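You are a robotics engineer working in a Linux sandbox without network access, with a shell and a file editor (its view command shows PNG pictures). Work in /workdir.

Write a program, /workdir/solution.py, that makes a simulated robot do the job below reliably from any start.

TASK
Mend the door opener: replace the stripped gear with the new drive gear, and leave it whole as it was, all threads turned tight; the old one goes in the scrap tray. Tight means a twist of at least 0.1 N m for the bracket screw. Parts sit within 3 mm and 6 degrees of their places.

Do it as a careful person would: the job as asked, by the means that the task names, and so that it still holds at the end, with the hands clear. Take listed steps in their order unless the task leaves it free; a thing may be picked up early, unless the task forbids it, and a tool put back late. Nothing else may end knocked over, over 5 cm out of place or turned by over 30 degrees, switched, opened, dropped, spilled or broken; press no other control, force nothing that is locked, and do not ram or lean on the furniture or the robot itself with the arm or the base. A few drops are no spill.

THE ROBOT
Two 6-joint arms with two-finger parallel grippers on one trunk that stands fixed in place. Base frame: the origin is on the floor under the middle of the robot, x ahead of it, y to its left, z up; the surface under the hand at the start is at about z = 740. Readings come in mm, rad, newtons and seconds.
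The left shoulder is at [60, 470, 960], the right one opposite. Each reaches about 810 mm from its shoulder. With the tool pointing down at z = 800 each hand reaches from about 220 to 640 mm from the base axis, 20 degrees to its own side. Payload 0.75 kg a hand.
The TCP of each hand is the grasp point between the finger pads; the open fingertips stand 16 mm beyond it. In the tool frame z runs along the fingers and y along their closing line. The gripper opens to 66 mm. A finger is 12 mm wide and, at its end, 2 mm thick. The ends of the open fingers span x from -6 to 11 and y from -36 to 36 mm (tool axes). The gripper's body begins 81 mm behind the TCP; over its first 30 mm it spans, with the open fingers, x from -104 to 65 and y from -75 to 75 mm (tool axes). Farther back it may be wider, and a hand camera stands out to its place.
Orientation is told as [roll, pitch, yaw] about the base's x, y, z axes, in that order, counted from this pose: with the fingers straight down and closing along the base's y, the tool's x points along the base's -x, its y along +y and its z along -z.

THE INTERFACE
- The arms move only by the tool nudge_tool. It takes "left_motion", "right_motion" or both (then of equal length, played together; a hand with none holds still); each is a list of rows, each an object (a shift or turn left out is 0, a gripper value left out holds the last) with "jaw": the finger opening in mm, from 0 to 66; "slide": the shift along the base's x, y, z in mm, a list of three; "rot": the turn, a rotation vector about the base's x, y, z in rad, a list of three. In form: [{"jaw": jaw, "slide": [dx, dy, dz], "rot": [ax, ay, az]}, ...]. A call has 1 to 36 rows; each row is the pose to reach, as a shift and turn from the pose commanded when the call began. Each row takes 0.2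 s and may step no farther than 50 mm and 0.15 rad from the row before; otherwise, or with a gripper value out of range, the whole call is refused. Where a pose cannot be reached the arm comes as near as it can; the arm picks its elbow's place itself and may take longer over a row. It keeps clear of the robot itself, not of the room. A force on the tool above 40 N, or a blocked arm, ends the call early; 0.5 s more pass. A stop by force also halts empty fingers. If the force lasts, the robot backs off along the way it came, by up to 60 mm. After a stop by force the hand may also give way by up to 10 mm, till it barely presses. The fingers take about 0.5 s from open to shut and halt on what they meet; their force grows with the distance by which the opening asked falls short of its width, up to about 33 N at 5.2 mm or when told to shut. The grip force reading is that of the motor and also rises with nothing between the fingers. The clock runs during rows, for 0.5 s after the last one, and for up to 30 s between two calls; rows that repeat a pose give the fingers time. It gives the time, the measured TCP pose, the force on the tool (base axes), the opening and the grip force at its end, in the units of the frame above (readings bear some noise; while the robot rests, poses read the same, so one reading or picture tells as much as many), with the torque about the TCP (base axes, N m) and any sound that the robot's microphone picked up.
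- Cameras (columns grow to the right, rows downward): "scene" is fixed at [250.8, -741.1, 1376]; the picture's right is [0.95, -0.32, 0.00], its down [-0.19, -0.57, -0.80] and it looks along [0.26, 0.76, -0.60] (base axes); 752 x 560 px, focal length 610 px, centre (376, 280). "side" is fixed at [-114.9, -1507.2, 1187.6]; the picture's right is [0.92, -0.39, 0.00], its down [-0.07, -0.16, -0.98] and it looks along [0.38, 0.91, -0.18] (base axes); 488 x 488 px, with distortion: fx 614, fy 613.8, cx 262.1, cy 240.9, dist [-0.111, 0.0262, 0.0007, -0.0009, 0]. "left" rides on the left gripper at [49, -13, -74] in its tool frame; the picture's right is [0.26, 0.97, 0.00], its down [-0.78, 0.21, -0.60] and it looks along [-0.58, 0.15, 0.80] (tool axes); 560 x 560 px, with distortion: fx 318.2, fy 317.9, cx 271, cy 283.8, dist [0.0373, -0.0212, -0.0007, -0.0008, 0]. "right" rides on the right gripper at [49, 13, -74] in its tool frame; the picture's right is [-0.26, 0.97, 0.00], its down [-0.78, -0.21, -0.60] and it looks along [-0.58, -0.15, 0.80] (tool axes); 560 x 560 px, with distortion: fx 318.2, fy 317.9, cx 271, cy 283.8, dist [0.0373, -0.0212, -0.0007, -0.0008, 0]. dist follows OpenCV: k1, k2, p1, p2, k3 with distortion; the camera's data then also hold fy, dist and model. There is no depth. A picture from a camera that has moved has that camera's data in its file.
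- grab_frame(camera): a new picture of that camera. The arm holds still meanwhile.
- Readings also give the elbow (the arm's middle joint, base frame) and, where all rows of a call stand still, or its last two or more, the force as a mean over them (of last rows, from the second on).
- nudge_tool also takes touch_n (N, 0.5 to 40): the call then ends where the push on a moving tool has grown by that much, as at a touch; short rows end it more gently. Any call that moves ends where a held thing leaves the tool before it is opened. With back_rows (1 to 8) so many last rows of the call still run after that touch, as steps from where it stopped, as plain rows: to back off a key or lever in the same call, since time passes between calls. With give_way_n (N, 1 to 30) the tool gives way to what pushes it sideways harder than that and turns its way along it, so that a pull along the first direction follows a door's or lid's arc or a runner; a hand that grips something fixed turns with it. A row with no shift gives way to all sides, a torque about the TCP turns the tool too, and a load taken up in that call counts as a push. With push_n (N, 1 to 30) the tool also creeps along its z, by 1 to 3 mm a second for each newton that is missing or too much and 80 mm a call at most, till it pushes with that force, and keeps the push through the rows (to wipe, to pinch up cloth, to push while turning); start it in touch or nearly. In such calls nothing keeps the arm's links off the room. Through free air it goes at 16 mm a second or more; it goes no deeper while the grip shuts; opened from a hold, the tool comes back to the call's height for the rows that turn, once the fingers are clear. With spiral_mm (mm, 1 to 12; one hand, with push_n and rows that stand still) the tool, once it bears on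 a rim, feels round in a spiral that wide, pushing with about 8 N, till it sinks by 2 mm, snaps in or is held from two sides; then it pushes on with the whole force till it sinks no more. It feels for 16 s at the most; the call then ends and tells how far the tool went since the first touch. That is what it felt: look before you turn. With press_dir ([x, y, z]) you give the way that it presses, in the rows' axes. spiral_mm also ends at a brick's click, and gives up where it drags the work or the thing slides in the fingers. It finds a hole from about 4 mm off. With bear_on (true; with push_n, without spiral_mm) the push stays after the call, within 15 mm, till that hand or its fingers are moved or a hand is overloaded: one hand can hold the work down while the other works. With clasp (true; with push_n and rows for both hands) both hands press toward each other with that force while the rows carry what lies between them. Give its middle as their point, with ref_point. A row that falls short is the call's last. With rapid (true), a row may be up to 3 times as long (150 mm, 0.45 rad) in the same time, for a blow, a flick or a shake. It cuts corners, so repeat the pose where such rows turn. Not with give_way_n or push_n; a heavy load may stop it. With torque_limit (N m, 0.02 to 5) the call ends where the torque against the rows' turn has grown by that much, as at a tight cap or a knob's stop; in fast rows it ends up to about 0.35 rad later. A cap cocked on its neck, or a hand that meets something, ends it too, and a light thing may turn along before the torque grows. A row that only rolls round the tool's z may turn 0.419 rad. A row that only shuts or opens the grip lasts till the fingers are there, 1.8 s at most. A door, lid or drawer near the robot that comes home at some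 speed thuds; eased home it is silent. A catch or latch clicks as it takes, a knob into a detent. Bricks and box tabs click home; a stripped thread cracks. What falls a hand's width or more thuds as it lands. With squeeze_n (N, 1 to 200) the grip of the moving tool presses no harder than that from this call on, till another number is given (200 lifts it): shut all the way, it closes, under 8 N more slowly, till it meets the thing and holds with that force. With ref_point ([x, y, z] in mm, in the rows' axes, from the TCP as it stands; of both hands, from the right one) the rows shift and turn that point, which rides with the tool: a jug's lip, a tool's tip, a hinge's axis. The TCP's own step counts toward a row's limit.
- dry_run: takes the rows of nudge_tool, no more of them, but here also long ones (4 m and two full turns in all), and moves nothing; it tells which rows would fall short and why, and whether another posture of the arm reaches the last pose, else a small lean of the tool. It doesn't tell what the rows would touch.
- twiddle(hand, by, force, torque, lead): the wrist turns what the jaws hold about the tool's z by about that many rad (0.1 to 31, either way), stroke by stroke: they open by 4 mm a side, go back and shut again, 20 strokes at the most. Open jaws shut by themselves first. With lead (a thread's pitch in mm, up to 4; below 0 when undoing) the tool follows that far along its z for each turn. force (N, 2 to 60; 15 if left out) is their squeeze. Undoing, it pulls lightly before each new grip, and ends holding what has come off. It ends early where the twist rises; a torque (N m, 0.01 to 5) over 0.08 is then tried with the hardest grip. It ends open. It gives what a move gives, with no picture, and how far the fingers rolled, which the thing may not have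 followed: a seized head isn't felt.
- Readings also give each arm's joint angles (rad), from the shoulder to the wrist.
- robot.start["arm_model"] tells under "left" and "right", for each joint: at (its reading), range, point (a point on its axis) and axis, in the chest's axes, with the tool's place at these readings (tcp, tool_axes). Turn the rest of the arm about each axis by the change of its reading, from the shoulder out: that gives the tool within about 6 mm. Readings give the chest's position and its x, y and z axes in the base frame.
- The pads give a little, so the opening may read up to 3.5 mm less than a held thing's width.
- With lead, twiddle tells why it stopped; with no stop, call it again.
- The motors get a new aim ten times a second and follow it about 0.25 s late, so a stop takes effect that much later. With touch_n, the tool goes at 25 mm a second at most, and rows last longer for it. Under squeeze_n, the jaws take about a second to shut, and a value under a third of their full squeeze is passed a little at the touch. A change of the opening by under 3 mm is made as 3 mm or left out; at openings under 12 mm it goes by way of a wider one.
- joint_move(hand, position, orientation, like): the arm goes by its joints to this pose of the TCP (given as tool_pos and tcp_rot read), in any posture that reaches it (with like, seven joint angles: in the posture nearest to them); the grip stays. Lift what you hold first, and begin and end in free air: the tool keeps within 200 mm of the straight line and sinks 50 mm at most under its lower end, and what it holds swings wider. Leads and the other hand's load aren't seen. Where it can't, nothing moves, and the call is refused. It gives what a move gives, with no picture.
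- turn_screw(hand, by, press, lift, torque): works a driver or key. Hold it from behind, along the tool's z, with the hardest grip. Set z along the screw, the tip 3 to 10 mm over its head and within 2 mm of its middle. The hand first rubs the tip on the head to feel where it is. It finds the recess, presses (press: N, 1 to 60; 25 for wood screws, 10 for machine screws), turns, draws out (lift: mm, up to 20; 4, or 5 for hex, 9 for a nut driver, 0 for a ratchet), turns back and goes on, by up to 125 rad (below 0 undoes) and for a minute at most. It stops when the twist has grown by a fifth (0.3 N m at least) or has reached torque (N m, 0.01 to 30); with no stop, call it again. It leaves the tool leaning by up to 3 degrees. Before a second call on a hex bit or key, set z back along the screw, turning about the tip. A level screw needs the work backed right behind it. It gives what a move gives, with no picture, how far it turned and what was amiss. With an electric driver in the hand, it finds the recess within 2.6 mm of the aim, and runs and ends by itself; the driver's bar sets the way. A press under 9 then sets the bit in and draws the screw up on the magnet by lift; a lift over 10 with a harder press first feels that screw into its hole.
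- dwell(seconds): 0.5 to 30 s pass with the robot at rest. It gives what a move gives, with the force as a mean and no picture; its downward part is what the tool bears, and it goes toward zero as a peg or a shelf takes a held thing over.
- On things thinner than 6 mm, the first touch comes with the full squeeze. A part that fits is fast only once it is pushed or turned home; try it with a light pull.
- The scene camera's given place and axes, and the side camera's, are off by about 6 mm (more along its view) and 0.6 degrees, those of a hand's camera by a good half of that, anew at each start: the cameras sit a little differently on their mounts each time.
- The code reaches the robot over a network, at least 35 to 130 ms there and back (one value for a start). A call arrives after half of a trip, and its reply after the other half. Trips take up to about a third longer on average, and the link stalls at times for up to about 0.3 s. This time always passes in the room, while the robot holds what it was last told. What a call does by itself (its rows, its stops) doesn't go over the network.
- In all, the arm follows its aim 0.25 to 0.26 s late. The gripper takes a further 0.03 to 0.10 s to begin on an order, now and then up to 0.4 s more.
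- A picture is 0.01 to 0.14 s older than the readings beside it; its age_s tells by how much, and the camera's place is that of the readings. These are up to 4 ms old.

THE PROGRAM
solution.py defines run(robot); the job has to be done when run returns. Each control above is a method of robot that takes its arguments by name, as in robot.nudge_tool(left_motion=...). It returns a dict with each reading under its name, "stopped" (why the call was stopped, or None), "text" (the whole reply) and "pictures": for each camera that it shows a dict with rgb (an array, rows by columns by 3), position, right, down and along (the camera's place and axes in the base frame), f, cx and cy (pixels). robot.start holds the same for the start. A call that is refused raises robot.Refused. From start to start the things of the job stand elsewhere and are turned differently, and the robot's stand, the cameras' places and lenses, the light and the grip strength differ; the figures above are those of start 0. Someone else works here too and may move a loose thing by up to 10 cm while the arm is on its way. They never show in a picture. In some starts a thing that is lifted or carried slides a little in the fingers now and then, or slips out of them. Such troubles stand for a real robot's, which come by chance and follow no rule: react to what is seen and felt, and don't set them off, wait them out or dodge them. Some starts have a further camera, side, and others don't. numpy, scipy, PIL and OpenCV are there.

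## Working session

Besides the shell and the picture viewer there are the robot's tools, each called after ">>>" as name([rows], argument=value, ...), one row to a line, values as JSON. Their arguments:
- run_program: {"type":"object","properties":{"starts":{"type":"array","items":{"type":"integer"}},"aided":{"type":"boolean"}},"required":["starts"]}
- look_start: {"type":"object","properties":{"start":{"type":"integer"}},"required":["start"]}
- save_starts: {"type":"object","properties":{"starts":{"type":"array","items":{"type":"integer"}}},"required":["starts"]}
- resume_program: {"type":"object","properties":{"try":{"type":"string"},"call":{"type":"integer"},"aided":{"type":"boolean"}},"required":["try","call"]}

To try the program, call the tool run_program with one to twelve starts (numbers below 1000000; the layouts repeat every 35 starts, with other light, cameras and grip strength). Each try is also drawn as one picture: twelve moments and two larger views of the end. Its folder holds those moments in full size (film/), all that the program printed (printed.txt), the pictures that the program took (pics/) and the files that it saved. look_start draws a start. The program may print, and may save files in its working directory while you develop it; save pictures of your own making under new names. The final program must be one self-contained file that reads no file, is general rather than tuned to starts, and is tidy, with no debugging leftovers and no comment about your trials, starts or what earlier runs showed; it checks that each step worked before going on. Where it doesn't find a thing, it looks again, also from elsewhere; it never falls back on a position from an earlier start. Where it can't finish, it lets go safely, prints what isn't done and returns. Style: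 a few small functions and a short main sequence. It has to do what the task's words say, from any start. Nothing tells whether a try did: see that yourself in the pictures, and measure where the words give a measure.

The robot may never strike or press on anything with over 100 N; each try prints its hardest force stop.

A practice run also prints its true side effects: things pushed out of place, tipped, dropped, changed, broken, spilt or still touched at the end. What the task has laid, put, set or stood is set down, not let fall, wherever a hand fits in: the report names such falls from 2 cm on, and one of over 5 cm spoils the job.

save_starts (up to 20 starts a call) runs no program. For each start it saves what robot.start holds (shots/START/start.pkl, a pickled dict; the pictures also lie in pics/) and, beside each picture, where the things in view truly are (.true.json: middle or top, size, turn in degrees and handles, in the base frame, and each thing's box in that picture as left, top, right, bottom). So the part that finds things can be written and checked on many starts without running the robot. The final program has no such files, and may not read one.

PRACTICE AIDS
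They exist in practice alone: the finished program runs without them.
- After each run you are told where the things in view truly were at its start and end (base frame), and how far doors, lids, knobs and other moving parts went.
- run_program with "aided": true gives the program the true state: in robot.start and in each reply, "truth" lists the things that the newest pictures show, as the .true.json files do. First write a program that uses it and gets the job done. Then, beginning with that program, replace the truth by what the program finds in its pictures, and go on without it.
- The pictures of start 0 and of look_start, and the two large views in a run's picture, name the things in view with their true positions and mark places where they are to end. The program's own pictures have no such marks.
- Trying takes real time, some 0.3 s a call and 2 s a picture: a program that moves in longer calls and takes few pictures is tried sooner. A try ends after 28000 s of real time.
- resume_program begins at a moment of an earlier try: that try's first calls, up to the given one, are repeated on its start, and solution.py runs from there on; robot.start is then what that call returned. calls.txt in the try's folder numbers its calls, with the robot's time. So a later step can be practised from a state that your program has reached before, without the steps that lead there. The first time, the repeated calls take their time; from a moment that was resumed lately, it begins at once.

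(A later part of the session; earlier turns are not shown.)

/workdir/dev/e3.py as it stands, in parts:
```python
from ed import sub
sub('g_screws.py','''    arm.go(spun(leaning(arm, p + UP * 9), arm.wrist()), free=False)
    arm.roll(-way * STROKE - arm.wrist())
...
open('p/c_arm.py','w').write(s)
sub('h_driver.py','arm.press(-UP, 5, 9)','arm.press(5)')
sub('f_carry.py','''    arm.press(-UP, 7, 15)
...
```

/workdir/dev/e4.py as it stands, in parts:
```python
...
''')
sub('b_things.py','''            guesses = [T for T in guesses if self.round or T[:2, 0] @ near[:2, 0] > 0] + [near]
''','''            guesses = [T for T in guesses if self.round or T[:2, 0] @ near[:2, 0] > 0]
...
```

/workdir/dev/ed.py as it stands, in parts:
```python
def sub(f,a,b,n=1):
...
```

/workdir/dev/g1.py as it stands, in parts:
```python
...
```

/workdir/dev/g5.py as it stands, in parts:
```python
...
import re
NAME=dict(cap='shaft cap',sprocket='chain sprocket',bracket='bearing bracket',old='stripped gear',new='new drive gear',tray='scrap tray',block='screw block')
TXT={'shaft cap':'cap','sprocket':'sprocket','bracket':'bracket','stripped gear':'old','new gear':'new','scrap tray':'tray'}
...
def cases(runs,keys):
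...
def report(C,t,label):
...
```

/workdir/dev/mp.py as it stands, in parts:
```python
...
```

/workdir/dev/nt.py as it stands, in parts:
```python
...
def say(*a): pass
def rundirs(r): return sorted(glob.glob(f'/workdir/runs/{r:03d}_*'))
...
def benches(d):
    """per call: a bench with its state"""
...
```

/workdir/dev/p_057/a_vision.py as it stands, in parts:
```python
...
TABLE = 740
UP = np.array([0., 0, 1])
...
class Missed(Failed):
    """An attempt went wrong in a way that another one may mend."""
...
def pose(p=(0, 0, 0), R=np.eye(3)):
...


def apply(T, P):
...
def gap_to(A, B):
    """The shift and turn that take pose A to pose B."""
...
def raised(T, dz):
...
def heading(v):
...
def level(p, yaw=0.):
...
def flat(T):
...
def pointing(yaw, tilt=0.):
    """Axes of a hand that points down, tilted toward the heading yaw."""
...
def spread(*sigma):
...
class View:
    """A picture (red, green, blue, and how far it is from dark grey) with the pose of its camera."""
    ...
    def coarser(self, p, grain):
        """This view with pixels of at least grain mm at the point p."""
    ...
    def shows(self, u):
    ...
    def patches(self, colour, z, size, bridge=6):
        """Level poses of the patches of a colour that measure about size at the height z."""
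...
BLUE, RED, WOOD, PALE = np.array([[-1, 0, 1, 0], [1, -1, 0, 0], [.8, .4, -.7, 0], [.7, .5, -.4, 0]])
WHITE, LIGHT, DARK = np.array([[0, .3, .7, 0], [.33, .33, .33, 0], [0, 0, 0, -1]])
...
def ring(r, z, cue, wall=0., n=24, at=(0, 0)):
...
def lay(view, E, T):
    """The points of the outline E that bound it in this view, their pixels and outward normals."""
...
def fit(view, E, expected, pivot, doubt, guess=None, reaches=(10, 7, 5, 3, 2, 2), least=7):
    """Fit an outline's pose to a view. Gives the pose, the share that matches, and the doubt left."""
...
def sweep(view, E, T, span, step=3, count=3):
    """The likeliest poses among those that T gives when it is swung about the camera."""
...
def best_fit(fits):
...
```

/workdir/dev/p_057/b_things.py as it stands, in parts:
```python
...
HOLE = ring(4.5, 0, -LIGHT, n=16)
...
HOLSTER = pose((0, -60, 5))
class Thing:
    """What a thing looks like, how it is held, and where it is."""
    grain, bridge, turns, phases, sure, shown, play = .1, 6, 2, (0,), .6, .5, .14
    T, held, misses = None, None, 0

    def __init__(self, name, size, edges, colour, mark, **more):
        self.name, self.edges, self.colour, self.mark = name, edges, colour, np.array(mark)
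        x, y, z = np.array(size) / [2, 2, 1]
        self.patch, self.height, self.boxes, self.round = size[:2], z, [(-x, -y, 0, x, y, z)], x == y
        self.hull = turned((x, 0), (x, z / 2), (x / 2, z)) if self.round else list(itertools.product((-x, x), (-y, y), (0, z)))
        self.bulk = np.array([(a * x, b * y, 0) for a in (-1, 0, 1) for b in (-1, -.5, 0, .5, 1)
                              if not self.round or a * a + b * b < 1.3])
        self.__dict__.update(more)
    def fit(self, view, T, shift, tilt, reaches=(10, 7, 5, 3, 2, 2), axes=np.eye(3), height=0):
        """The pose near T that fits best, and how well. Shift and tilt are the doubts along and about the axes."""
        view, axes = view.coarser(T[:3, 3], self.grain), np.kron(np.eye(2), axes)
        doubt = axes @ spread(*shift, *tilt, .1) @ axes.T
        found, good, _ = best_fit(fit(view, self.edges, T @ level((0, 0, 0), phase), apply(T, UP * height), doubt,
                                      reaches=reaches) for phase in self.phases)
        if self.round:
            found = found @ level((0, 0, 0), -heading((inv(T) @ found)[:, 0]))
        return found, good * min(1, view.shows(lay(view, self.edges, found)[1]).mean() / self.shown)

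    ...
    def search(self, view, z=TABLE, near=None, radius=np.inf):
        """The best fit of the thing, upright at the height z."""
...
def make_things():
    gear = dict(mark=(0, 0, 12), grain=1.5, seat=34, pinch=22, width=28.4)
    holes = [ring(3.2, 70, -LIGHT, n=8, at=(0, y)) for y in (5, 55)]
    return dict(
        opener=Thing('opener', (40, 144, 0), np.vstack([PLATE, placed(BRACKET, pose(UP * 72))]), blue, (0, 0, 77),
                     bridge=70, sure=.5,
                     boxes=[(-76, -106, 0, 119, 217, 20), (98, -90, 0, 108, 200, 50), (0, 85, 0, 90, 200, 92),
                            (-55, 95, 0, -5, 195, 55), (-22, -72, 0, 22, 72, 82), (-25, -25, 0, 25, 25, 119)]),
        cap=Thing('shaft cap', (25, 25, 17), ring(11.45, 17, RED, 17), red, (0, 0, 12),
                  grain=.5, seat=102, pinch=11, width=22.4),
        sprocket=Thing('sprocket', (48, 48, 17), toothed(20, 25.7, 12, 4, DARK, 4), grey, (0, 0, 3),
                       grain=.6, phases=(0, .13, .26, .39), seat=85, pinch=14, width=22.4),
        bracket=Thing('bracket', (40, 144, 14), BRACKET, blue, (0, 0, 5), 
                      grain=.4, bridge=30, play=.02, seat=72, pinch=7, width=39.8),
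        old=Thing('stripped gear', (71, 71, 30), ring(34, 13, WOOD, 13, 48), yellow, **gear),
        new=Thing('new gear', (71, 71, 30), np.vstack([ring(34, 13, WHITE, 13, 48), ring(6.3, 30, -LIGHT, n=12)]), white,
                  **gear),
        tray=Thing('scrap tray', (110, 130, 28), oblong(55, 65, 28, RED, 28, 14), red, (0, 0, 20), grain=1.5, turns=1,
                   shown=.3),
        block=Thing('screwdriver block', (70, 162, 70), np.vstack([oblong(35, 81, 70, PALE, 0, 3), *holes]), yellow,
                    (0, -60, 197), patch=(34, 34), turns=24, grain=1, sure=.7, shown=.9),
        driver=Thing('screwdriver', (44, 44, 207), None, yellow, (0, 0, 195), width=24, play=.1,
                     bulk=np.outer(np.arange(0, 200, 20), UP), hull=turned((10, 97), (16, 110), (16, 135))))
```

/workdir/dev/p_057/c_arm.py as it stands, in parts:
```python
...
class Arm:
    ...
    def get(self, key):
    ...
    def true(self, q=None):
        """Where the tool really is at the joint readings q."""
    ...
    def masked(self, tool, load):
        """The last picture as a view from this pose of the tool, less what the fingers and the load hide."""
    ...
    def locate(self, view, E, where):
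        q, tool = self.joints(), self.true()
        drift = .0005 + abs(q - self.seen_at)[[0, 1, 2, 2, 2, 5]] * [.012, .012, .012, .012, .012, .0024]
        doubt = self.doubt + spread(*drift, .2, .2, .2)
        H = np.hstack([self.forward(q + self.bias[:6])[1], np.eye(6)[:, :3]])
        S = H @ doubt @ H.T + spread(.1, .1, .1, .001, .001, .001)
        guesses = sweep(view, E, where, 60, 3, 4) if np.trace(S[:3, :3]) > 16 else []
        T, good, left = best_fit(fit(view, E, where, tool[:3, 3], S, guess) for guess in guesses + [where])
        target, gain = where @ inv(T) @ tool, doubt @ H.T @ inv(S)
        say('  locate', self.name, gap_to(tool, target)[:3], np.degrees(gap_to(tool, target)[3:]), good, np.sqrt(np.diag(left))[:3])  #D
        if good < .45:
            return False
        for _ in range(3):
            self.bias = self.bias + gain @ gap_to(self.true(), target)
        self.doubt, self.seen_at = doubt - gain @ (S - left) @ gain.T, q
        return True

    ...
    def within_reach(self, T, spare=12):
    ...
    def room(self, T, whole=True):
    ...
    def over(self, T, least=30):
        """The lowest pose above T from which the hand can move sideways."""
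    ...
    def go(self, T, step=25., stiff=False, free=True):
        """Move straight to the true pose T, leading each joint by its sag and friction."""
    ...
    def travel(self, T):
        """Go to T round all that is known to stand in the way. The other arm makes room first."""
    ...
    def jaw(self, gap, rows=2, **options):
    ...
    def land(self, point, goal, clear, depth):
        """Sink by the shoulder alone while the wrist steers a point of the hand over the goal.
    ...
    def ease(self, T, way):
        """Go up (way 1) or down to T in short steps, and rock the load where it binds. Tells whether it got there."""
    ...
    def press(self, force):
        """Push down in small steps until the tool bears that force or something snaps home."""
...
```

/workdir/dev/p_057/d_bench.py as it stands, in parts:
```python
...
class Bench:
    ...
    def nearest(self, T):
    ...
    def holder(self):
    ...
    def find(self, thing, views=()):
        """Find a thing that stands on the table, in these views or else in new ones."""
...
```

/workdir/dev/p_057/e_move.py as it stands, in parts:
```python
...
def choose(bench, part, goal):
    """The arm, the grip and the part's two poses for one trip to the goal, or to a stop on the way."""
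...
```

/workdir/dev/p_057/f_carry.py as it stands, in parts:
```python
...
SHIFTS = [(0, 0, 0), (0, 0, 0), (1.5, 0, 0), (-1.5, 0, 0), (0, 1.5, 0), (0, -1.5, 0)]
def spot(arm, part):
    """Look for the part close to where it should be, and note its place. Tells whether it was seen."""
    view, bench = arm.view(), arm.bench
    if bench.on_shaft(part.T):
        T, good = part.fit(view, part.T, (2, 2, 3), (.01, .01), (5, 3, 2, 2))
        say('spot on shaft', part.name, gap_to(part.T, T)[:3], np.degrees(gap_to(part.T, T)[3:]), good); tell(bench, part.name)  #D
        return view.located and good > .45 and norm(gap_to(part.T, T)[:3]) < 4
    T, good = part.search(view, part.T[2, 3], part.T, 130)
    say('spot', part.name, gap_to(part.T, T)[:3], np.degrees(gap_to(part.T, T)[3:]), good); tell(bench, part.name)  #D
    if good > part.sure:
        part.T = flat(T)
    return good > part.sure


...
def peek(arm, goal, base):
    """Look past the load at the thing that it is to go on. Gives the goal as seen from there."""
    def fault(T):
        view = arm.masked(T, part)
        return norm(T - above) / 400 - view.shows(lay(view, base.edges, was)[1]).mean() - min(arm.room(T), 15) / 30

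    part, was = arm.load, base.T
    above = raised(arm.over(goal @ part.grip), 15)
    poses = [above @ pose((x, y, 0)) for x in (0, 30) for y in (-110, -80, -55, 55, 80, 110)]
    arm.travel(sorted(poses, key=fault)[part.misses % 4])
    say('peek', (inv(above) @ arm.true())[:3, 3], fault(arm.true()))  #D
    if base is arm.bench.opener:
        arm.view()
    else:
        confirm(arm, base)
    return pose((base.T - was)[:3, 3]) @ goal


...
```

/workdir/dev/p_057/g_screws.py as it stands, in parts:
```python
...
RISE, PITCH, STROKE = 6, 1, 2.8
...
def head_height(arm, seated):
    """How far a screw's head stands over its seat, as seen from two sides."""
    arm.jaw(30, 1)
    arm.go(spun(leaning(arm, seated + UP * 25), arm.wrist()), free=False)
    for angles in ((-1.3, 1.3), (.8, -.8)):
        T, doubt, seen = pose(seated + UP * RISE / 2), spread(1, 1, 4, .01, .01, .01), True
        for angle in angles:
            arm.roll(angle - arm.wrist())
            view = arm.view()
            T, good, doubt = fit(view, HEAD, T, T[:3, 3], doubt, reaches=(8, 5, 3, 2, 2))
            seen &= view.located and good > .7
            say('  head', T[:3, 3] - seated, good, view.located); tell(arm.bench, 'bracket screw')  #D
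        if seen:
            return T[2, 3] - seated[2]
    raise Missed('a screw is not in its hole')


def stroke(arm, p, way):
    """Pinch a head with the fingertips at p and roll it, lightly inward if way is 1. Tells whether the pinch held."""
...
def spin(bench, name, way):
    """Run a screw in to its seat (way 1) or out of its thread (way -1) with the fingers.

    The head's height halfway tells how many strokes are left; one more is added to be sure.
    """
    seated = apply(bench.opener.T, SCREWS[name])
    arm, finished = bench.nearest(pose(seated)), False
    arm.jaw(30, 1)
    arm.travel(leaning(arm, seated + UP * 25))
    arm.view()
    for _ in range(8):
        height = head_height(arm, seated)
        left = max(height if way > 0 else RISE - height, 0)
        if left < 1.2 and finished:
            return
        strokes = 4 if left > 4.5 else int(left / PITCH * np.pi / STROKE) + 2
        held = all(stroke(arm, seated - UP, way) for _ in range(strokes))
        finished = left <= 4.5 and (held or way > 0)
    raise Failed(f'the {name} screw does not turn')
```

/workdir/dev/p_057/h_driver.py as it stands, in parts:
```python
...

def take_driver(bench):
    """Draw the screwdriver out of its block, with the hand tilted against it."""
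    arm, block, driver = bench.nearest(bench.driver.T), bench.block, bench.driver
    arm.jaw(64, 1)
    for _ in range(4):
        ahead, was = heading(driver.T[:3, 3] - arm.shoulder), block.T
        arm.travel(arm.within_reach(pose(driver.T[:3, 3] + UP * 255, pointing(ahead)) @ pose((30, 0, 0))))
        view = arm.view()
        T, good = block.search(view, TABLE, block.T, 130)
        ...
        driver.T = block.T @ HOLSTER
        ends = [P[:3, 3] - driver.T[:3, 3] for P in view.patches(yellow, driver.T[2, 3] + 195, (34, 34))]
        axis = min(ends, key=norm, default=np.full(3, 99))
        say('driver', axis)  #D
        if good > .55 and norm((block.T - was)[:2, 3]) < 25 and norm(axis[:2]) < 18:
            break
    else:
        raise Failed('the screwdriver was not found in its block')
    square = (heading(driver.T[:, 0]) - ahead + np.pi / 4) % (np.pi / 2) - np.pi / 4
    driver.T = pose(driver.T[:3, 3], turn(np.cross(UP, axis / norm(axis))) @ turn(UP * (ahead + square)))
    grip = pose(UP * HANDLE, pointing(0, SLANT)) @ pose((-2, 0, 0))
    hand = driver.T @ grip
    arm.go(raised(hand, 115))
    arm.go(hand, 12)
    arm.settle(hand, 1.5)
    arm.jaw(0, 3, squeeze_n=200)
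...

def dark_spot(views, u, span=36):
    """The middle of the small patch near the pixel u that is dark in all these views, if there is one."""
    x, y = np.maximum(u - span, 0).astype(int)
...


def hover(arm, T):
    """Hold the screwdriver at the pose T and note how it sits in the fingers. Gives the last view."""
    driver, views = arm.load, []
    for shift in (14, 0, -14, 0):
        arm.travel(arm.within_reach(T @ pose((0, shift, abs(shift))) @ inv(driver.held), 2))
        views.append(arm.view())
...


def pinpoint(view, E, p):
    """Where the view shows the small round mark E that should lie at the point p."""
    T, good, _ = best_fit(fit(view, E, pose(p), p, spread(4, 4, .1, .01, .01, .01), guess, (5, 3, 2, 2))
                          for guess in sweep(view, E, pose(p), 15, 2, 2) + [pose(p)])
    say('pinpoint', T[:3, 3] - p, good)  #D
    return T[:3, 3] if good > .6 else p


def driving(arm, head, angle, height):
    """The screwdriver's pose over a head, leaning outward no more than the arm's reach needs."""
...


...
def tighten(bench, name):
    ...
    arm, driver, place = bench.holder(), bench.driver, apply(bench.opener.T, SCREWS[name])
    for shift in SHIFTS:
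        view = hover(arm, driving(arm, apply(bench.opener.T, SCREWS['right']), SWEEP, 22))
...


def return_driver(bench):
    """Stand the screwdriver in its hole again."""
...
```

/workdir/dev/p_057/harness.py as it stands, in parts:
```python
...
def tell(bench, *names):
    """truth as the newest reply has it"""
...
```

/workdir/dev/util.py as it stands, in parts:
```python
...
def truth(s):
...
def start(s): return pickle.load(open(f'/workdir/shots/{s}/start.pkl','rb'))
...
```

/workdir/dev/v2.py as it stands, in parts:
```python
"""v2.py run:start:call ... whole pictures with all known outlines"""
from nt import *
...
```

```bash
cd /workdir/dev; cat > g8.py <<'EOF'
from g5 import *
step=ring(28.2,13.5,-LIGHT,n=32); bore=lambda r,z=30:ring(r,z,-LIGHT,n=12)
V=lambda cue:[('a',np.vstack([ring(34,13,cue,13,24),bore(6.4),step]),1.2),('b',np.vstack([ring(34,13,cue,13,24),bore(6.4),step]),.9)]
for k,cue in (('new',WHITE),('old',WOOD)):
  C=list(cases([53,57],[k])); t=make_things()[k]
  for lab,E,gr in V(cue):
    t.edges,t.grain=E,gr; report(C,t,k+' '+lab)
t=make_things()['new']
for lab,E,gr in [('now',t.edges,1.5)]+V(WHITE):
    t.edges,t.grain=E,gr; g=[]
    for s in range(35):
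        T,good=t.search(View(start(s)['pictures']['scene'])); ok=T is not None and norm(T[:2,3]-truth(s)['new drive gear']['centre'][:2])<35
        g.append(good*(1 if ok else -1))
    print(lab,np.sort(g))
EOF
python3 g8.py
```

```text
new a
   spot          18 good [0.79 0.81 0.87] mean [-1.76 -0.76  0.84] sd [2.51 2.   1.75] 53:11:290
   spot on shaft 14 good [0.57 0.59 0.66] mean [-0.7  -0.2   1.38] sd [0.25 0.29 0.48] 57:10:299
   in hand       16 good [0.58 0.64 0.76] mean [-1.49  0.08  1.35] sd [2.01 0.69 1.07] 57:14:279
new b
   spot          18 good [0.74 0.76 0.81] mean [-1.43 -0.6   0.37] sd [2.63 1.99 1.66] 57:2:292
   spot on shaft 14 good [0.53 0.53 0.6 ] mean [-0.57 -0.07  1.05] sd [0.28 0.29 0.43] 57:13:295
   in hand       16 good [0.52 0.6  0.74] mean [-1.12  0.15  0.99] sd [1.88 0.69 0.93] 53:7:320
old a
   spot          16 good [0.76 0.79 0.88] mean [-0.63  0.43  1.42] sd [2.03 0.65 1.  ] 57:10:263
   spot on shaft 14 good [0.66 0.71 0.76] mean [-0.56  0.4   1.2 ] sd [0.19 0.16 0.26] 57:9:235
   in hand       16 good [0.66 0.7  0.79] mean [-0.57  0.14  1.04] sd [2.12 0.78 1.06] 57:14:247
old b
   spot          16 good [0.23 0.75 0.82] mean [-2.42  0.49  1.29] sd [8.15 0.7  1.21] 57:2:287
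   spot on shaft 14 good [0.63 0.63 0.67] mean [-0.37  0.37  1.15] sd [0.18 0.17 0.31] 53:1:241
   in hand       16 good [0.59 0.63 0.72] mean [0.04 0.13 0.68] sd [2.05 0.77 1.01] 57:14:247
now [-0.46 -0.4  -0.   -0.    0.53  0.63  0.63  0.64  0.65  0.67  0.67  0.67  0.71  0.71  0.72  0.72  0.73  0.74  0.74  0.74  0.74  0.75  0.75  0.76  0.77  0.77  0.78  0.81  0.81  0.86  0.87  0.87  0.88  0.88  0.96]
a [-0.47 -0.4  -0.32 -0.29 -0.   -0.    0.32  0.33  0.36  0.47  0.48  0.52  0.56  0.59  0.62  0.63  0.65  0.65  0.66  0.66  0.66  0.67  0.7   0.7   0.72  0.72  0.73  0.74  0.74  0.74  0.75  0.76  0.78  0.79  0.85]
b [-0.47 -0.4  -0.32 -0.29 -0.   -0.    0.32  0.33  0.36  0.47  0.48  0.52  0.56  0.59  0.62  0.63  0.64  0.65  0.65  0.66  0.66  0.67  0.69  0.7   0.71  0.72  0.74  0.74  0.74  0.74  0.75  0.76  0.77  0.78  0.85]
```

```bash
cd /workdir/dev; cat > g10.py <<'EOF'
import glob,re,sys,numpy as np
R=[]
for r in sys.argv[1:]:
  for d in sorted(glob.glob(f'/workdir/runs/{int(r):03d}_*')):
    step=''
    for l in open(d+'/say.txt'):
        w=l.split()
        if len(w)<4: continue
        if w[2]=='##': step=w[3]
        m=re.search(r'locate \w+ \[(.*?)\] \[(.*?)\] ([\d.]+) \[(.*?)\]',l)
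        if m: R.append((float(m[3]),np.linalg.norm(np.array(m[1].split(),float)),np.linalg.norm(np.array(m[2].split(),float)),step,d.split('/')[-1][1:].replace('_start',':')+':'+w[0]))
g=np.array([r[0] for r in R]); print(len(R),np.histogram(g,[0,.01,.3,.45,.5,.55,.6,.7,.8,1.01])[0])
print('weak',[(r[0],round(r[1],1),round(r[2],1),*r[3:]) for r in R if .45<=r[0]<.62])
print('jumps',[(r[0],round(r[1],1),round(r[2],1),*r[3:]) for r in R if r[0]>=.62 and r[1]>6 and r[3]!='0'])
print('first',sorted((r[0],round(r[1])) for r in R if r[3]=='0')[:8])
EOF
python3 g10.py 53 57 | sed 's/np.float64//g; s/[()]\([0-9.]*\)[)]/\1/g'
```

```text
1331 [152  16  25  24  32  33 134 268 647]
weak [(0.45, 1.6, 0.2, '1', '53:0:36'), (0.45, 1.7, 0.1, '2', '53:0:58'), (0.47, 0.8, 0.2, '5', '53:0:225'), (0.47, 0.6, 0.0, '5', '53:0:227'), (0.49, 0.3, 0.0, '5', '53:0:234'), (0.48, 1.1, 0.1, '8', '53:0:312'), (0.61, 1.3, 0.2, '8', '53:0:324'), (0.48, 2.3, 0.6, '14', '53:0:571'), (0.49, 0.8, 0.2, '15', '53:0:598'), (0.48, 2.4, 0.3, '1', '53:1:38'), (0.55, 2.1, 0.3, '2', '53:1:59'), (0.51, 0.1, 0.0, '2', '53:1:65'), (0.47, 1.7, 0.2, '5', '53:1:226'), (0.49, 1.2, 0.1, '5', '53:1:228'), (0.48, 0.7, 0.1, '5', '53:1:236'), (0.52, 2.2, 0.2, '7', '53:1:282'), (0.5, 1.9, 0.2, '8', '53:1:345'), (0.52, 0.3, 0.0, '10', '53:1:448'), (0.5, 5.8, 0.5, '14', '53:1:646'), (0.49, 1.0, 0.2, '15', '53:1:675'), (0.58, 6.0, 1.0, '1', '53:10:48'), (0.49, 1.1, 0.4, '2', '53:10:79'), (0.51, 0.7, 0.3, '3', '53:10:98'), (0.52, 0.1, 0.2, '3', '53:10:113'), (0.54, 0.2, 0.1, '3', '53:10:128'), (0.52, 0.4, 0.2, '3', '53:10:143'), (0.55, 0.1, 0.1, '3', '53:10:159'), (0.52, 0.8, 0.3, '3', '53:10:174'), (0.51, 0.9, 0.3, '3', '53:10:189'), (0.55, 2.2, 0.4, '5', '53:11:222'), (0.54, 0.9, 0.1, '5', '53:11:231'), (0.57, 5.8, 0.5, '7', '53:11:282'),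 (0.49, 0.2, 0.0, '7', '53:11:290'), (0.54, 2.8, 0.4, '8', '53:11:337'), (0.46, 0.8, 0.5, '2', '53:3:72'), (0.48, 0.8, 0.2, '2', '53:7:67'), (0.56, 0.6, 0.1, '3', '53:7:80'), (0.56, 0.3, 0.3, '4', '53:7:225'), (0.48, 1.1, 0.2, '5', '53:7:250'), (0.52, 0.3, 0.1, '5', '53:7:252'), (0.58, 1.0, 0.1, '8', '53:7:351'), (0.5, 2.0, 0.3, '8', '53:7:370'), (0.57, 1.0, 0.1, '10', '53:7:456'), (0.55, 0.6, 0.1, '10', '53:7:474'), (0.59, 0.4, 0.1, '10', '53:7:510'), (0.54, 0.4, 0.1, '10', '53:7:548'), (0.58, 0.2, 0.0, '13', '53:7:649'), (0.55, 0.9, 0.0, '14', '53:7:679'), (0.61, 2.2, 0.3, '14', '53:7:685'), (0.49, 1.6, 0.2, '14', '53:7:792'), (0.54, 0.2, 0.1, '14', '53:7:815'), (0.52, 1.2, 0.2, '15', '53:7:856'), (0.61, 0.3, 0.0, '15', '53:7:873'), (0.51, 2.1, 0.3, '2', '57:10:64'), (0.6, 0.9, 0.1, '2', '57:10:70'), (0.6, 0.6, 0.1, '9', '57:10:427'), (0.58, 1.3, 0.2, '14', '57:10:666'), (0.56, 0.2, 0.3, '9', '57:12:385'), (0.53, 0.3, 0.1, '11', '57:13:505'), (0.58, 0.3, 0.0, '12', '57:13:548'), (0.55, 0.4, 0.1, '4', '57:14:163'), (0.59, 0.5, 0.4, '4', '57:14:184'), (0.6, 2.0, 0.2, '5', '57:14:205'), (0.6, 0.3, 0.1, '9', '57:14:408'), (0.57, 0.4, 0.1, '10', '57:14:477'), (0.53, 0.3, 0.0, '10', '57:14:479'), (0.58, 0.9, 0.2, '1', '57:15:46'), (0.61, 0.7, 0.4, '4', '57:15:186'), (0.5, 0.8, 0.2, '5', '57:15:238'), (0.55, 6.9, 0.9, '7', '57:15:286'), (0.53, 0.8, 0.3, '9', '57:15:423'), (0.61, 1.0, 0.2, '12', '57:15:621'), (0.6, 1.2, 0.2, '12', '57:15:627'), (0.52, 37.9, 6.4, '13', '57:15:673'), (0.55, 0.2, 0.1, '4', '57:2:181'), (0.56, 0.4, 0.1, '4', '57:2:216'), (0.58, 2.8, 0.4, '7', '57:4:270'), (0.6, 0.2, 0.1, '10', '57:4:451'), (0.56, 0.5, 0.2, '10', '57:4:453'), (0.46, 1.5, 0.1, '1', '57:5:31'), (0.61, 0.1, 0.1, '1', '57:5:39'), (0.59, 0.7, 0.0, '2', '57:5:55'), (0.52, 0.2, 0.0, '2',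 '57:5:64'), (0.56, 1.4, 0.1, '5', '57:5:211'), (0.56, 2.9, 0.2, '6', '57:5:290'), (0.59, 0.3, 0.1, '6', '57:5:293'), (0.61, 0.7, 0.4, '9', '57:5:419'), (0.49, 0.5, 0.4, '10', '57:5:464'), (0.54, 0.4, 0.1, '10', '57:5:494'), (0.54, 0.3, 0.3, '10', '57:5:534'), (0.61, 0.9, 0.2, '12', '57:5:641'), (0.51, 1.0, 0.2, '14', '57:5:764'), (0.58, 1.9, 0.5, '2', '57:6:92'), (0.61, 0.6, 0.1, '3', '57:6:173'), (0.56, 0.4, 0.3, '4', '57:6:209'), (0.53, 0.3, 0.3, '4', '57:6:235'), (0.6, 1.0, 0.3, '9', '57:6:430'), (0.51, 0.3, 0.4, '9', '57:6:482'), (0.61, 0.5, 0.1, '9', '57:6:484'), (0.61, 0.3, 0.2, '9', '57:6:497'), (0.48, 2.0, 0.3, '2', '57:8:54'), (0.51, 3.0, 0.2, '1', '57:9:38'), (0.56, 0.2, 0.0, '2', '57:9:63'), (0.49, 0.1, 0.1, '4', '57:9:174'), (0.61, 0.3, 0.2, '4', '57:9:200'), (0.6, 1.6, 0.2, '5', '57:9:222'), (0.51, 1.1, 0.1, '8', '57:9:329'), (0.6, 0.4, 0.3, '9', '57:9:424'), (0.55, 2.7, 0.5, '14', '57:9:649'), (0.47, 1.0, 0.2, '15', '57:9:697')]
jumps [(0.89, 9.6, 1.2, '1', '53:10:31'), (0.7, 6.5, 1.4, '3', '53:10:94'), (0.81, 6.3, 0.2, '14', '53:7:682'), (0.8, 9.0, 0.9, '7', '57:15:297')]
first [(0.0, 0), (0.0, 0), (0.0, 0), (0.84, 17), (0.85, 1), (0.85, 4), (0.86, 1), (0.86, 15)]
```

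```bash
cd /workdir/dev; cat > g11.py <<'EOF'
from nt import *
for d in rundirs(57):
    n=[int(l.split()[0]) for l in open(d+'/say.txt').read().split('## 6')[-1].splitlines() if 'peek' in l][:1]
    if not n or '## 6' not in open(d+'/say.txt').read(): continue
    b=[b for k,b in benches(d) if k==n[0]][0]; arm=b.holder(); part=arm.load; base=b.tray; arm.picture=start(0)['pictures'][arm.name]
    _,_,_,goal=choose(b,part,raised(base.T,4)); out=[]
    for h in (15,60,100,140):
        above=raised(arm.over(goal@part.grip),h)
        def share(T): v=arm.masked(T,part); return v.shows(lay(v,base.edges,base.T)[1]).mean()
        def sides(T):
            v=arm.masked(T,part); s=v.shows(lay(v,base.edges,base.T)[1]); return [round(s[(base.edges[:,6:8]==o).all(1)].mean(),1) for o in ((1,0),(-1,0),(0,1),(0,-1))]
        P=[above@pose((x,y,0)) for x in (0,30) for y in (-110,-80,-55,55,80,110)]
        T=min(P,key=lambda T:norm(T-above)/400-share(T)-min(arm.room(T),15)/30); out.append(f"{share(T):.2f} {np.array(sides(T))} r{arm.room(T):.0f}")
    print(d[-8:],' | '.join(out))
EOF
python3 g11.py
```

```text
_start10 0.00 [0. 0. 0. 0.] r12 | 0.00 [0. 0. 0. 0.] r24 | 0.00 [0. 0. 0. 0.] r45 | 0.00 [0. 0. 0. 0.] r67
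_start12 0.04 [0.  0.  0.  0.1] r-10 | 0.29 [0.2 0.  1.  0. ] r16 | 0.38 [0.4 0.4 0.8 0. ] r45 | 0.47 [0.3 0.6 1.  0. ] r68
_start13 0.06 [0.  0.2 0.  0. ] r48 | 0.69 [0.7 1.  0.  1. ] r1 | 0.51 [0.6 0.4 0.  1. ] r31 | 0.50 [0.4 0.7 0.9 0. ] r83
_start14 0.35 [0.  0.2 0.9 0.3] r28 | 0.43 [0.4 0.7 0.2 0.3] r76 | 0.57 [0.2 1.  0.9 0.2] r84 | 0.62 [0.4 1.  1.  0. ] r88
_start15 0.31 [0.2 0.1 0.  1. ] r24 | 0.38 [0.4 0.2 0.  1. ] r58 | 0.60 [0.6 0.8 1.  0. ] r50 | 0.71 [0.8 1.  1.  0. ] r83
7_start2 0.00 [0. 0. 0. 0.] r13 | 0.00 [0. 0. 0. 0.] r23 | 0.00 [0. 0. 0. 0.] r35 | 0.00 [0. 0. 0. 0.] r21
7_start4 0.42 [1.  0.  0.  0.7] r70 | 0.38 [0.8 0.  0.  0.6] r70 | 0.96 [1.  1.  1.  0.8] r18 | 0.82 [1.  0.7 1.  0.6] r18
7_start5 0.36 [0.5 0.  0.  1. ] r25 | 0.40 [0.6 0.  0.  1. ] r57 | 0.54 [0.9 0.2 0.  1. ] r63 | 0.64 [1.  0.5 0.  1. ] r98
7_start6 0.22 [0. 0. 1. 0.] r19 | 0.38 [0.2 0.3 1.  0. ] r24 | 0.47 [0.4 0.5 1.  0. ] r55 | 0.58 [0.6 0.7 1.  0. ] r88Traceback (most recent call last):
  File "/workdir/dev/g11.py", line 3, in <module>
    n=[int(l.split()[0]) for l in open(d+'/say.txt').read().split('## 6')[-1].splitlines() if 'peek' in l][:1]
       ~~~^^^^^^^^^^^^^^
ValueError: invalid literal for int() with base 10: 'put(arm,'
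```

```bash
cd /workdir/dev; cat ed.py; python3 - <<'EOF'
from ed import sub
sub('b_things','''    T, held, misses = None, None, 0
''','''    detail, standoff, T, held, misses = None, 15, None, None, 0
''')
sub('b_things','''        view, axes = view.coarser(T[:3, 3], self.grain), np.kron(np.eye(2), axes)
        doubt = axes @ spread(*shift, *tilt, .1) @ axes.T
        found, good, _ = best_fit(fit(view, self.edges, T @''','''        edges, grain = self.detail if self.detail and max(shift) < 5 else (self.edges, self.grain)
        view, axes = view.coarser(T[:3, 3], grain), np.kron(np.eye(2), axes)
        doubt = axes @ spread(*shift, *tilt, .1) @ axes.T
        found, good, _ = best_fit(fit(view, edges, T @''')
sub('b_things','view.shows(lay(view, self.edges, found)[1])','view.shows(lay(view, edges, found)[1])')
sub('b_things','''    gear = dict(mark=(0, 0, 12), grain=1.5, seat=34, pinch=22, width=28.4)
''','''    bore = ring(6.3, 30, -LIGHT, n=12)
    gear = dict(mark=(0, 0, 12), grain=1.5, seat=34, pinch=22, width=28.4,
                detail=(np.vstack([bore, ring(28.2, 13.5, -LIGHT, n=32)]), .6))
''')
sub('b_things','''np.vstack([ring(34, 13, WHITE, 13, 48), ring(6.3, 30, -LIGHT, n=12)]), white,
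                  **gear),''','''np.vstack([bore, ring(34, 13, WHITE, 13, 48)]), white, **gear),''')
sub('b_things','shown=.3)','shown=.4, standoff=130)')
sub('b_things','''BRACKET, blue, (0, 0, 5), \n''','''BRACKET, blue, (0, 0, 5),\n''')
sub('f_carry','raised(arm.over(goal @ part.grip), 15)','raised(arm.over(goal @ part.grip), base.standoff)')
sub('f_carry','''    if good > part.sure:
        part.T = flat(T)
    return good > part.sure
''','''    if good > .48:
        part.T = flat(T)
    return good > .48
''')
sub('c_arm','if good < .45:','if good < min(.42 + .015 * norm((target - tool)[:3, 3]), .75):')
sub('g_screws','''T, doubt, seen = pose(seated + UP * RISE / 2), spread(1, 1, 4, .01, .01, .01), True''','''T, doubt, seen = pose(seated + UP * RISE / 2), spread(1, 1, 4, .01, .01, .01), 0''')
sub('g_screws','seen &= view.located and good > .7','seen += view.located * good')
sub('g_screws','        if seen:\n','        if seen > 1.4:\n')
sub('g_screws','held = all(stroke(arm, seated - UP, way) for _ in range(strokes))','held = all([stroke(arm, seated - UP, way) for _ in range(strokes)])')
sub('h_driver','for shift in SHIFTS:','for shift in 3 * SHIFTS:')
sub('h_driver','T @ pose((0, shift, abs(shift)))','T @ pose((abs(shift) / 2, shift, abs(shift)))')
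EOF
python3 g1.py 53 57 >/dev/null; grep -h "  head" /workdir/runs/053_start10/say.txt /workdir/runs/053_start3/say.txt | awk '{print $(NF-1)}' | tr '\n' ' '; python3 v2.py 57:15:665 57:15:669 57:15:523 57:12:560
```

```text
def sub(f,a,b,n=1):
    f='/workdir/dev/p/'+f; s=open(f).read(); assert s.count(a)==n,(f,a,s.count(a)); open(f,'w').write(s.replace(a,b))
1.00 0.00 0.00 0.13 1.00 0.00 0.00 0.06 1.00 0.00 0.00 0.13 1.00 0.00 0.00 0.13 1.00 0.00 0.00 0.13 1.00 0.00 0.00 0.06 1.00 0.00 0.00 0.13 0.94 1.00 1.00 1.00 1.00 1.00 1.00 1.00 1.00 1.00 0.19 0.12 0.12 0.06 0.12 0.31 0.12 0.06 0.25 0.25 0.12 0.06 0.18 0.25 0.06 0.06 0.31 0.25 0.06 0.06 0.12 0.31 0.06 0.06 0.18 0.31 0.12 0.06 Traceback (most recent call last):
  File "<stdin>", line 2, in <module>
  File "/workdir/dev/ed.py", line 2, in sub
    f='/workdir/dev/p/'+f; s=open(f).read(); assert s.count(a)==n,(f,a,s.count(a)); open(f,'w').write(s.replace(a,b))
                             ~~~~^^^
FileNotFoundError: [Errno 2] No such file or directory: '/workdir/dev/p/b_things'
Traceback (most recent call last):
  File "/workdir/dev/v2.py", line 7, in <module>
    v=[v for v in cache[d] if v.n>=n][0]; im=bgr(v)
      ~~~~~~~~~~~~~~~~~~~~~~~~~~~~~~~^^^
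IndexError: list index out of range
```

View /workdir/dev/a.png

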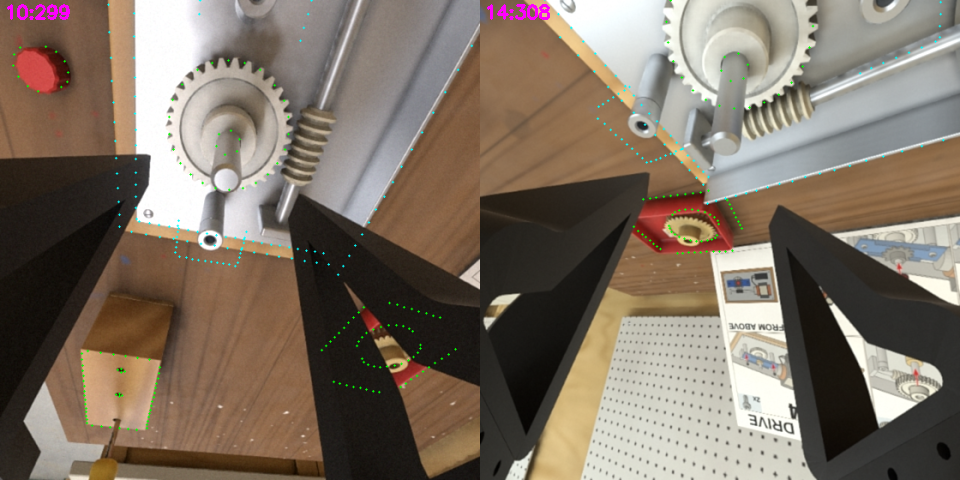

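```bash
cd /workdir/dev; sed -i "s#f='/workdir/dev/p/'+f;#f='/workdir/dev/p/'+f.replace('.py','')+'.py';#" ed.py; python3 - <<'EOF'
from ed import sub
sub('b_things','''    T, held, misses = None, None, 0
''','''    detail, standoff, T, held, misses = None, 15, None, None, 0
''')
sub('b_things','''        view, axes = view.coarser(T[:3, 3], self.grain), np.kron(np.eye(2), axes)
        doubt = axes @ spread(*shift, *tilt, .1) @ axes.T
        found, good, _ = best_fit(fit(view, self.edges, T @''','''        edges, grain = self.detail if self.detail and max(shift) < 5 else (self.edges, self.grain)
        view, axes = view.coarser(T[:3, 3], grain), np.kron(np.eye(2), axes)
        doubt = axes @ spread(*shift, *tilt, .1) @ axes.T
        found, good, _ = best_fit(fit(view, edges, T @''')
sub('b_things','view.shows(lay(view, self.edges, found)[1])','view.shows(lay(view, edges, found)[1])')
sub('b_things','''    gear = dict(mark=(0, 0, 12), grain=1.5, seat=34, pinch=22, width=28.4)
''','''    bore = ring(6.3, 30, -LIGHT, n=12)
    gear = dict(mark=(0, 0, 12), grain=1.5, seat=34, pinch=22, width=28.4,
                detail=(np.vstack([bore, ring(28.2, 13.5, -LIGHT, n=32)]), .6))
''')
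sub('b_things','''np.vstack([ring(34, 13, WHITE, 13, 48), ring(6.3, 30, -LIGHT, n=12)]), white,
                  **gear),''','''np.vstack([bore, ring(34, 13, WHITE, 13, 48)]), white, **gear),''')
sub('b_things','shown=.3)','shown=.4, standoff=130)')
sub('b_things','''BRACKET, blue, (0, 0, 5), \n''','''BRACKET, blue, (0, 0, 5),\n''')
sub('f_carry','raised(arm.over(goal @ part.grip), 15)','raised(arm.over(goal @ part.grip), base.standoff)')
sub('f_carry','''    if good > part.sure:
        part.T = flat(T)
    return good > part.sure
''','''    if good > .48:
        part.T = flat(T)
    return good > .48
''')
sub('c_arm','if good < .45:','if good < min(.42 + .015 * norm((target - tool)[:3, 3]), .75):')
sub('g_screws','''spread(1, 1, 4, .01, .01, .01), True''','''spread(1, 1, 4, .01, .01, .01), 0''')
sub('g_screws','seen &= view.located and good > .7','seen += view.located * good')
sub('g_screws','        if seen:\n','        if seen > 1.4:\n')
sub('g_screws','held = all(stroke(arm, seated - UP, way) for _ in range(strokes))','held = all([stroke(arm, seated - UP, way) for _ in range(strokes)])')
sub('h_driver','for shift in SHIFTS:','for shift in 3 * SHIFTS:')
sub('h_driver','T @ pose((0, shift, abs(shift)))','T @ pose((abs(shift) / 2, shift, abs(shift)))')
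EOF
python3 v2.py 57:15:665 57:15:669 57:15:523
```

```text
(no output)
```

View /workdir/dev/a.png

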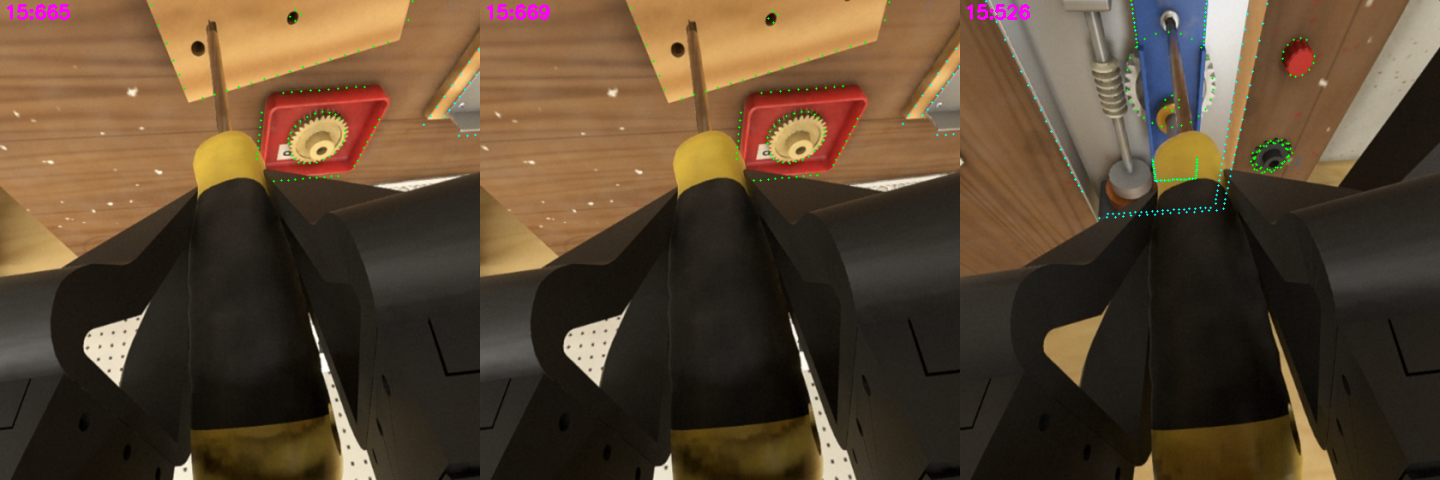

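```bash
cd /workdir/dev; python3 - <<'EOF'
from ed import sub
s=open('p/h_driver.py').read()
a=s.index('def take_driver'); b=s.index('    square = ')
s=s[:a]+'''def sight_driver(arm):
    """Look down on the block and note its place. Gives the screwdriver's axis if it stands there as expected."""
    block, driver = arm.bench.block, arm.bench.driver
    ahead, was = heading(driver.T[:3, 3] - arm.shoulder), block.T
    arm.travel(arm.within_reach(pose(driver.T[:3, 3] + UP * 255, pointing(ahead)) @ pose((30, 0, 0))))
    view = arm.view()
    T, good = block.search(view, TABLE, block.T, 130)
    say('block', gap_to(block.T, T)[:3], good); tell(arm.bench, 'screw block', 'screwdriver')  #D
    if good > .55:
        block.T = flat(T)
    else:
        arm.bench.find(block)
    driver.T = block.T @ HOLSTER
    ends = [P[:3, 3] - driver.T[:3, 3] for P in view.patches(yellow, driver.T[2, 3] + 195, (34, 34))]
    axis = min(ends, key=norm, default=np.full(3, 99))
    say('driver', axis)  #D
    if good < .55 or norm((block.T - was)[:2, 3]) > 25 or norm(axis[:2]) > 18:
        raise Missed('the screwdriver was not seen standing in its block')
    return axis


def take_driver(bench):
    """Draw the screwdriver out of its block, with the hand tilted against it."""
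    arm, driver = bench.nearest(bench.driver.T), bench.driver
    arm.jaw(64, 1)
    axis, ahead = sight_driver(arm), heading(driver.T[:3, 3] - arm.shoulder)
'''+s[b:]
a=s.index('def dark_spot'); b=s.index('def hover')
s=s[:a]+'''def dark_tip(views, u, span=36):
    """The upper end of the narrow patch near the pixel u that is dark in all these views, if there is one."""
    x, y = np.maximum(u - span, 0).astype(int)
    light = np.max([view.rgb[y:y + 2 * span, x:x + 2 * span, :3].max(2) for view in views], 0)
    sharp, soft = (cv2.GaussianBlur(light, (0, 0), sigma) for sigma in (1, 3))
    around = cv2.morphologyEx(soft, cv2.MORPH_CLOSE, np.ones((21, 21)))
    at = np.unravel_index(np.argmin(soft / around), soft.shape)
    _, labels = cv2.connectedComponents((sharp < .7 * sharp[at] + .3 * around[at]).astype(np.uint8))
    patch = np.argwhere(labels == labels[at])[:, ::-1]
    end = patch[patch[:, 1] < patch[0, 1] + 12]
    say('dark', end.mean(0) + (x, y), np.ptp(patch, axis=0), soft[at] / around[at])  #D
    return end.mean(0) + (x, y) if np.ptp(end[:, 0]) < 17 and end[0, 1] > max(at[0] - 12, 0) and soft[at] < .8 * around[at] else None


'''+s[b:].replace('dark_spot','dark_tip')
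a=s.index('def pinpoint'); b=s.index('def driving')
s=s[:a]+'''def pinpoint(view, E, p):
    """Where the view shows the small round mark E that should lie at the point p."""
    T, good, _ = best_fit(fit(view, E, pose(p), p, spread(4, 4, .1, .01, .01, .01), guess, (5, 3, 2, 2))
                          for guess in sweep(view, E, pose(p), 15, 2, 2) + [pose(p)])
    say('pinpoint', T[:3, 3] - p, good)  #D
    return T[:3, 3] if good > .6 else p


'''+s[b:]
a=s.index('def return_driver')
s=s[:a]+'''def stand_driver(arm):
    """Lower the screwdriver into its hole and let go."""
    block, driver = arm.bench.block, arm.load
    yaw = heading(driver.places[0][:, 0])
    view = hover(arm, level(apply(block.T @ HOLSTER, UP * 92), yaw) @ pose((-24 - 8 * driver.misses, 12, 0)))
    T, good = best_fit(block.fit(view, guess, (5, 5, 2), (.01, .01)) for guess in [block.T, *sweep(view, block.edges, block.T, 60)])
    say('block', gap_to(block.T, T)[:3], good)  #D
    if good < .45:
        raise Missed('the screwdriver block was not seen')
    block.T = flat(T)
    hole = pinpoint(view, HOLE, apply(block.T @ HOLSTER, UP * 65))
    hand = level(hole - UP * 65, yaw) @ inv(driver.held)
    arm.go(raised(hand, 82))
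    arm.land(driver.held[:3, 3], hole + SHIFTS[driver.misses % 6], 6, 8)
    arm.ease(hand, -1)
    arm.press(5)
    say('stood', gap_to(hand, arm.true())[:3], arm.get('ft_force'))  #D
    if not -10 < arm.true()[2, 3] - hand[2, 3] < 15:
        arm.go(raised(hand, 90), 8, free=False)
        raise Missed('the screwdriver does not go into its block')
    arm.jaw(60)
    arm.load, driver.T = None, hand @ driver.held
    arm.go(raised(arm.true(), 115), 15, free=False)


def return_driver(bench):
    if bench.holder():
        stand_driver(bench.holder())
    sight_driver(bench.working)
'''
open('p/h_driver.py','w').write(s)
EOF
grep -h " stood\| block \[" /workdir/runs/05[37]_*/say.txt | awk '{ if ($3=="stood") print "stood",$4,$5,$6,$7; else print "block",$NF}' | tr '\n' ' ' | cut -c1-1500; python3 mp.py
```

```text
block 0.87 block 0.89 block 0 block 0.57 stood [2.4 0.86 0.56] [-2.2 block 0.86 block 0.91 block 0 block 0.56 stood [2.22 1.05 0.97] [-0.4 block 0.99 block 0.84 block 0.90 block 0 block 0.82 stood [3. 0.44 0.73] [-2.3 block 0.95 block 0.95 block 0.90 block 0 block 0.66 stood [2.54 0.56 0.62] [-1.1 block 1.00 block 0.63 block 0 block 0.33 stood [4.03 2.46 3.82] [-8. block 1.00 block 0.55 block 0 block 1.00 block 0.61 block 0 block 0.55 stood [1.77 1.06 1.45] [-2.7 block 0.99 block 0.81 block 0 block 0.55 stood [2.15 1.89 0.85] [-1.5 block 1.00 block 0.80 block 0 block 0.25 block 0.21 block 0.97 block 0.89 block 0 block 0.02 stood [ 1.87 -3.41 -18.09] block 1.00 block 1.00 block 0.77 block 0 block 0.63 stood [ 1.7 0.82 -0.01] block 0.95 block 0.71 block 0 block 0.53 stood [1.33 1.14 0.36] [-0.7 block 0.92 block 0.87 block 0 block 0.74 stood [ 1.65 1.76 -0.28] block 0.45 block 0.50 block 0.45 block 0.90 block 0.56 block 0 block 0.61 stood [2.09 1.71 1.29] [-1.8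 block 0.86 block 1.00 block 0.77 block 0 block 0.53 stood [2.68 1.43 1.51] [-6.2 
```

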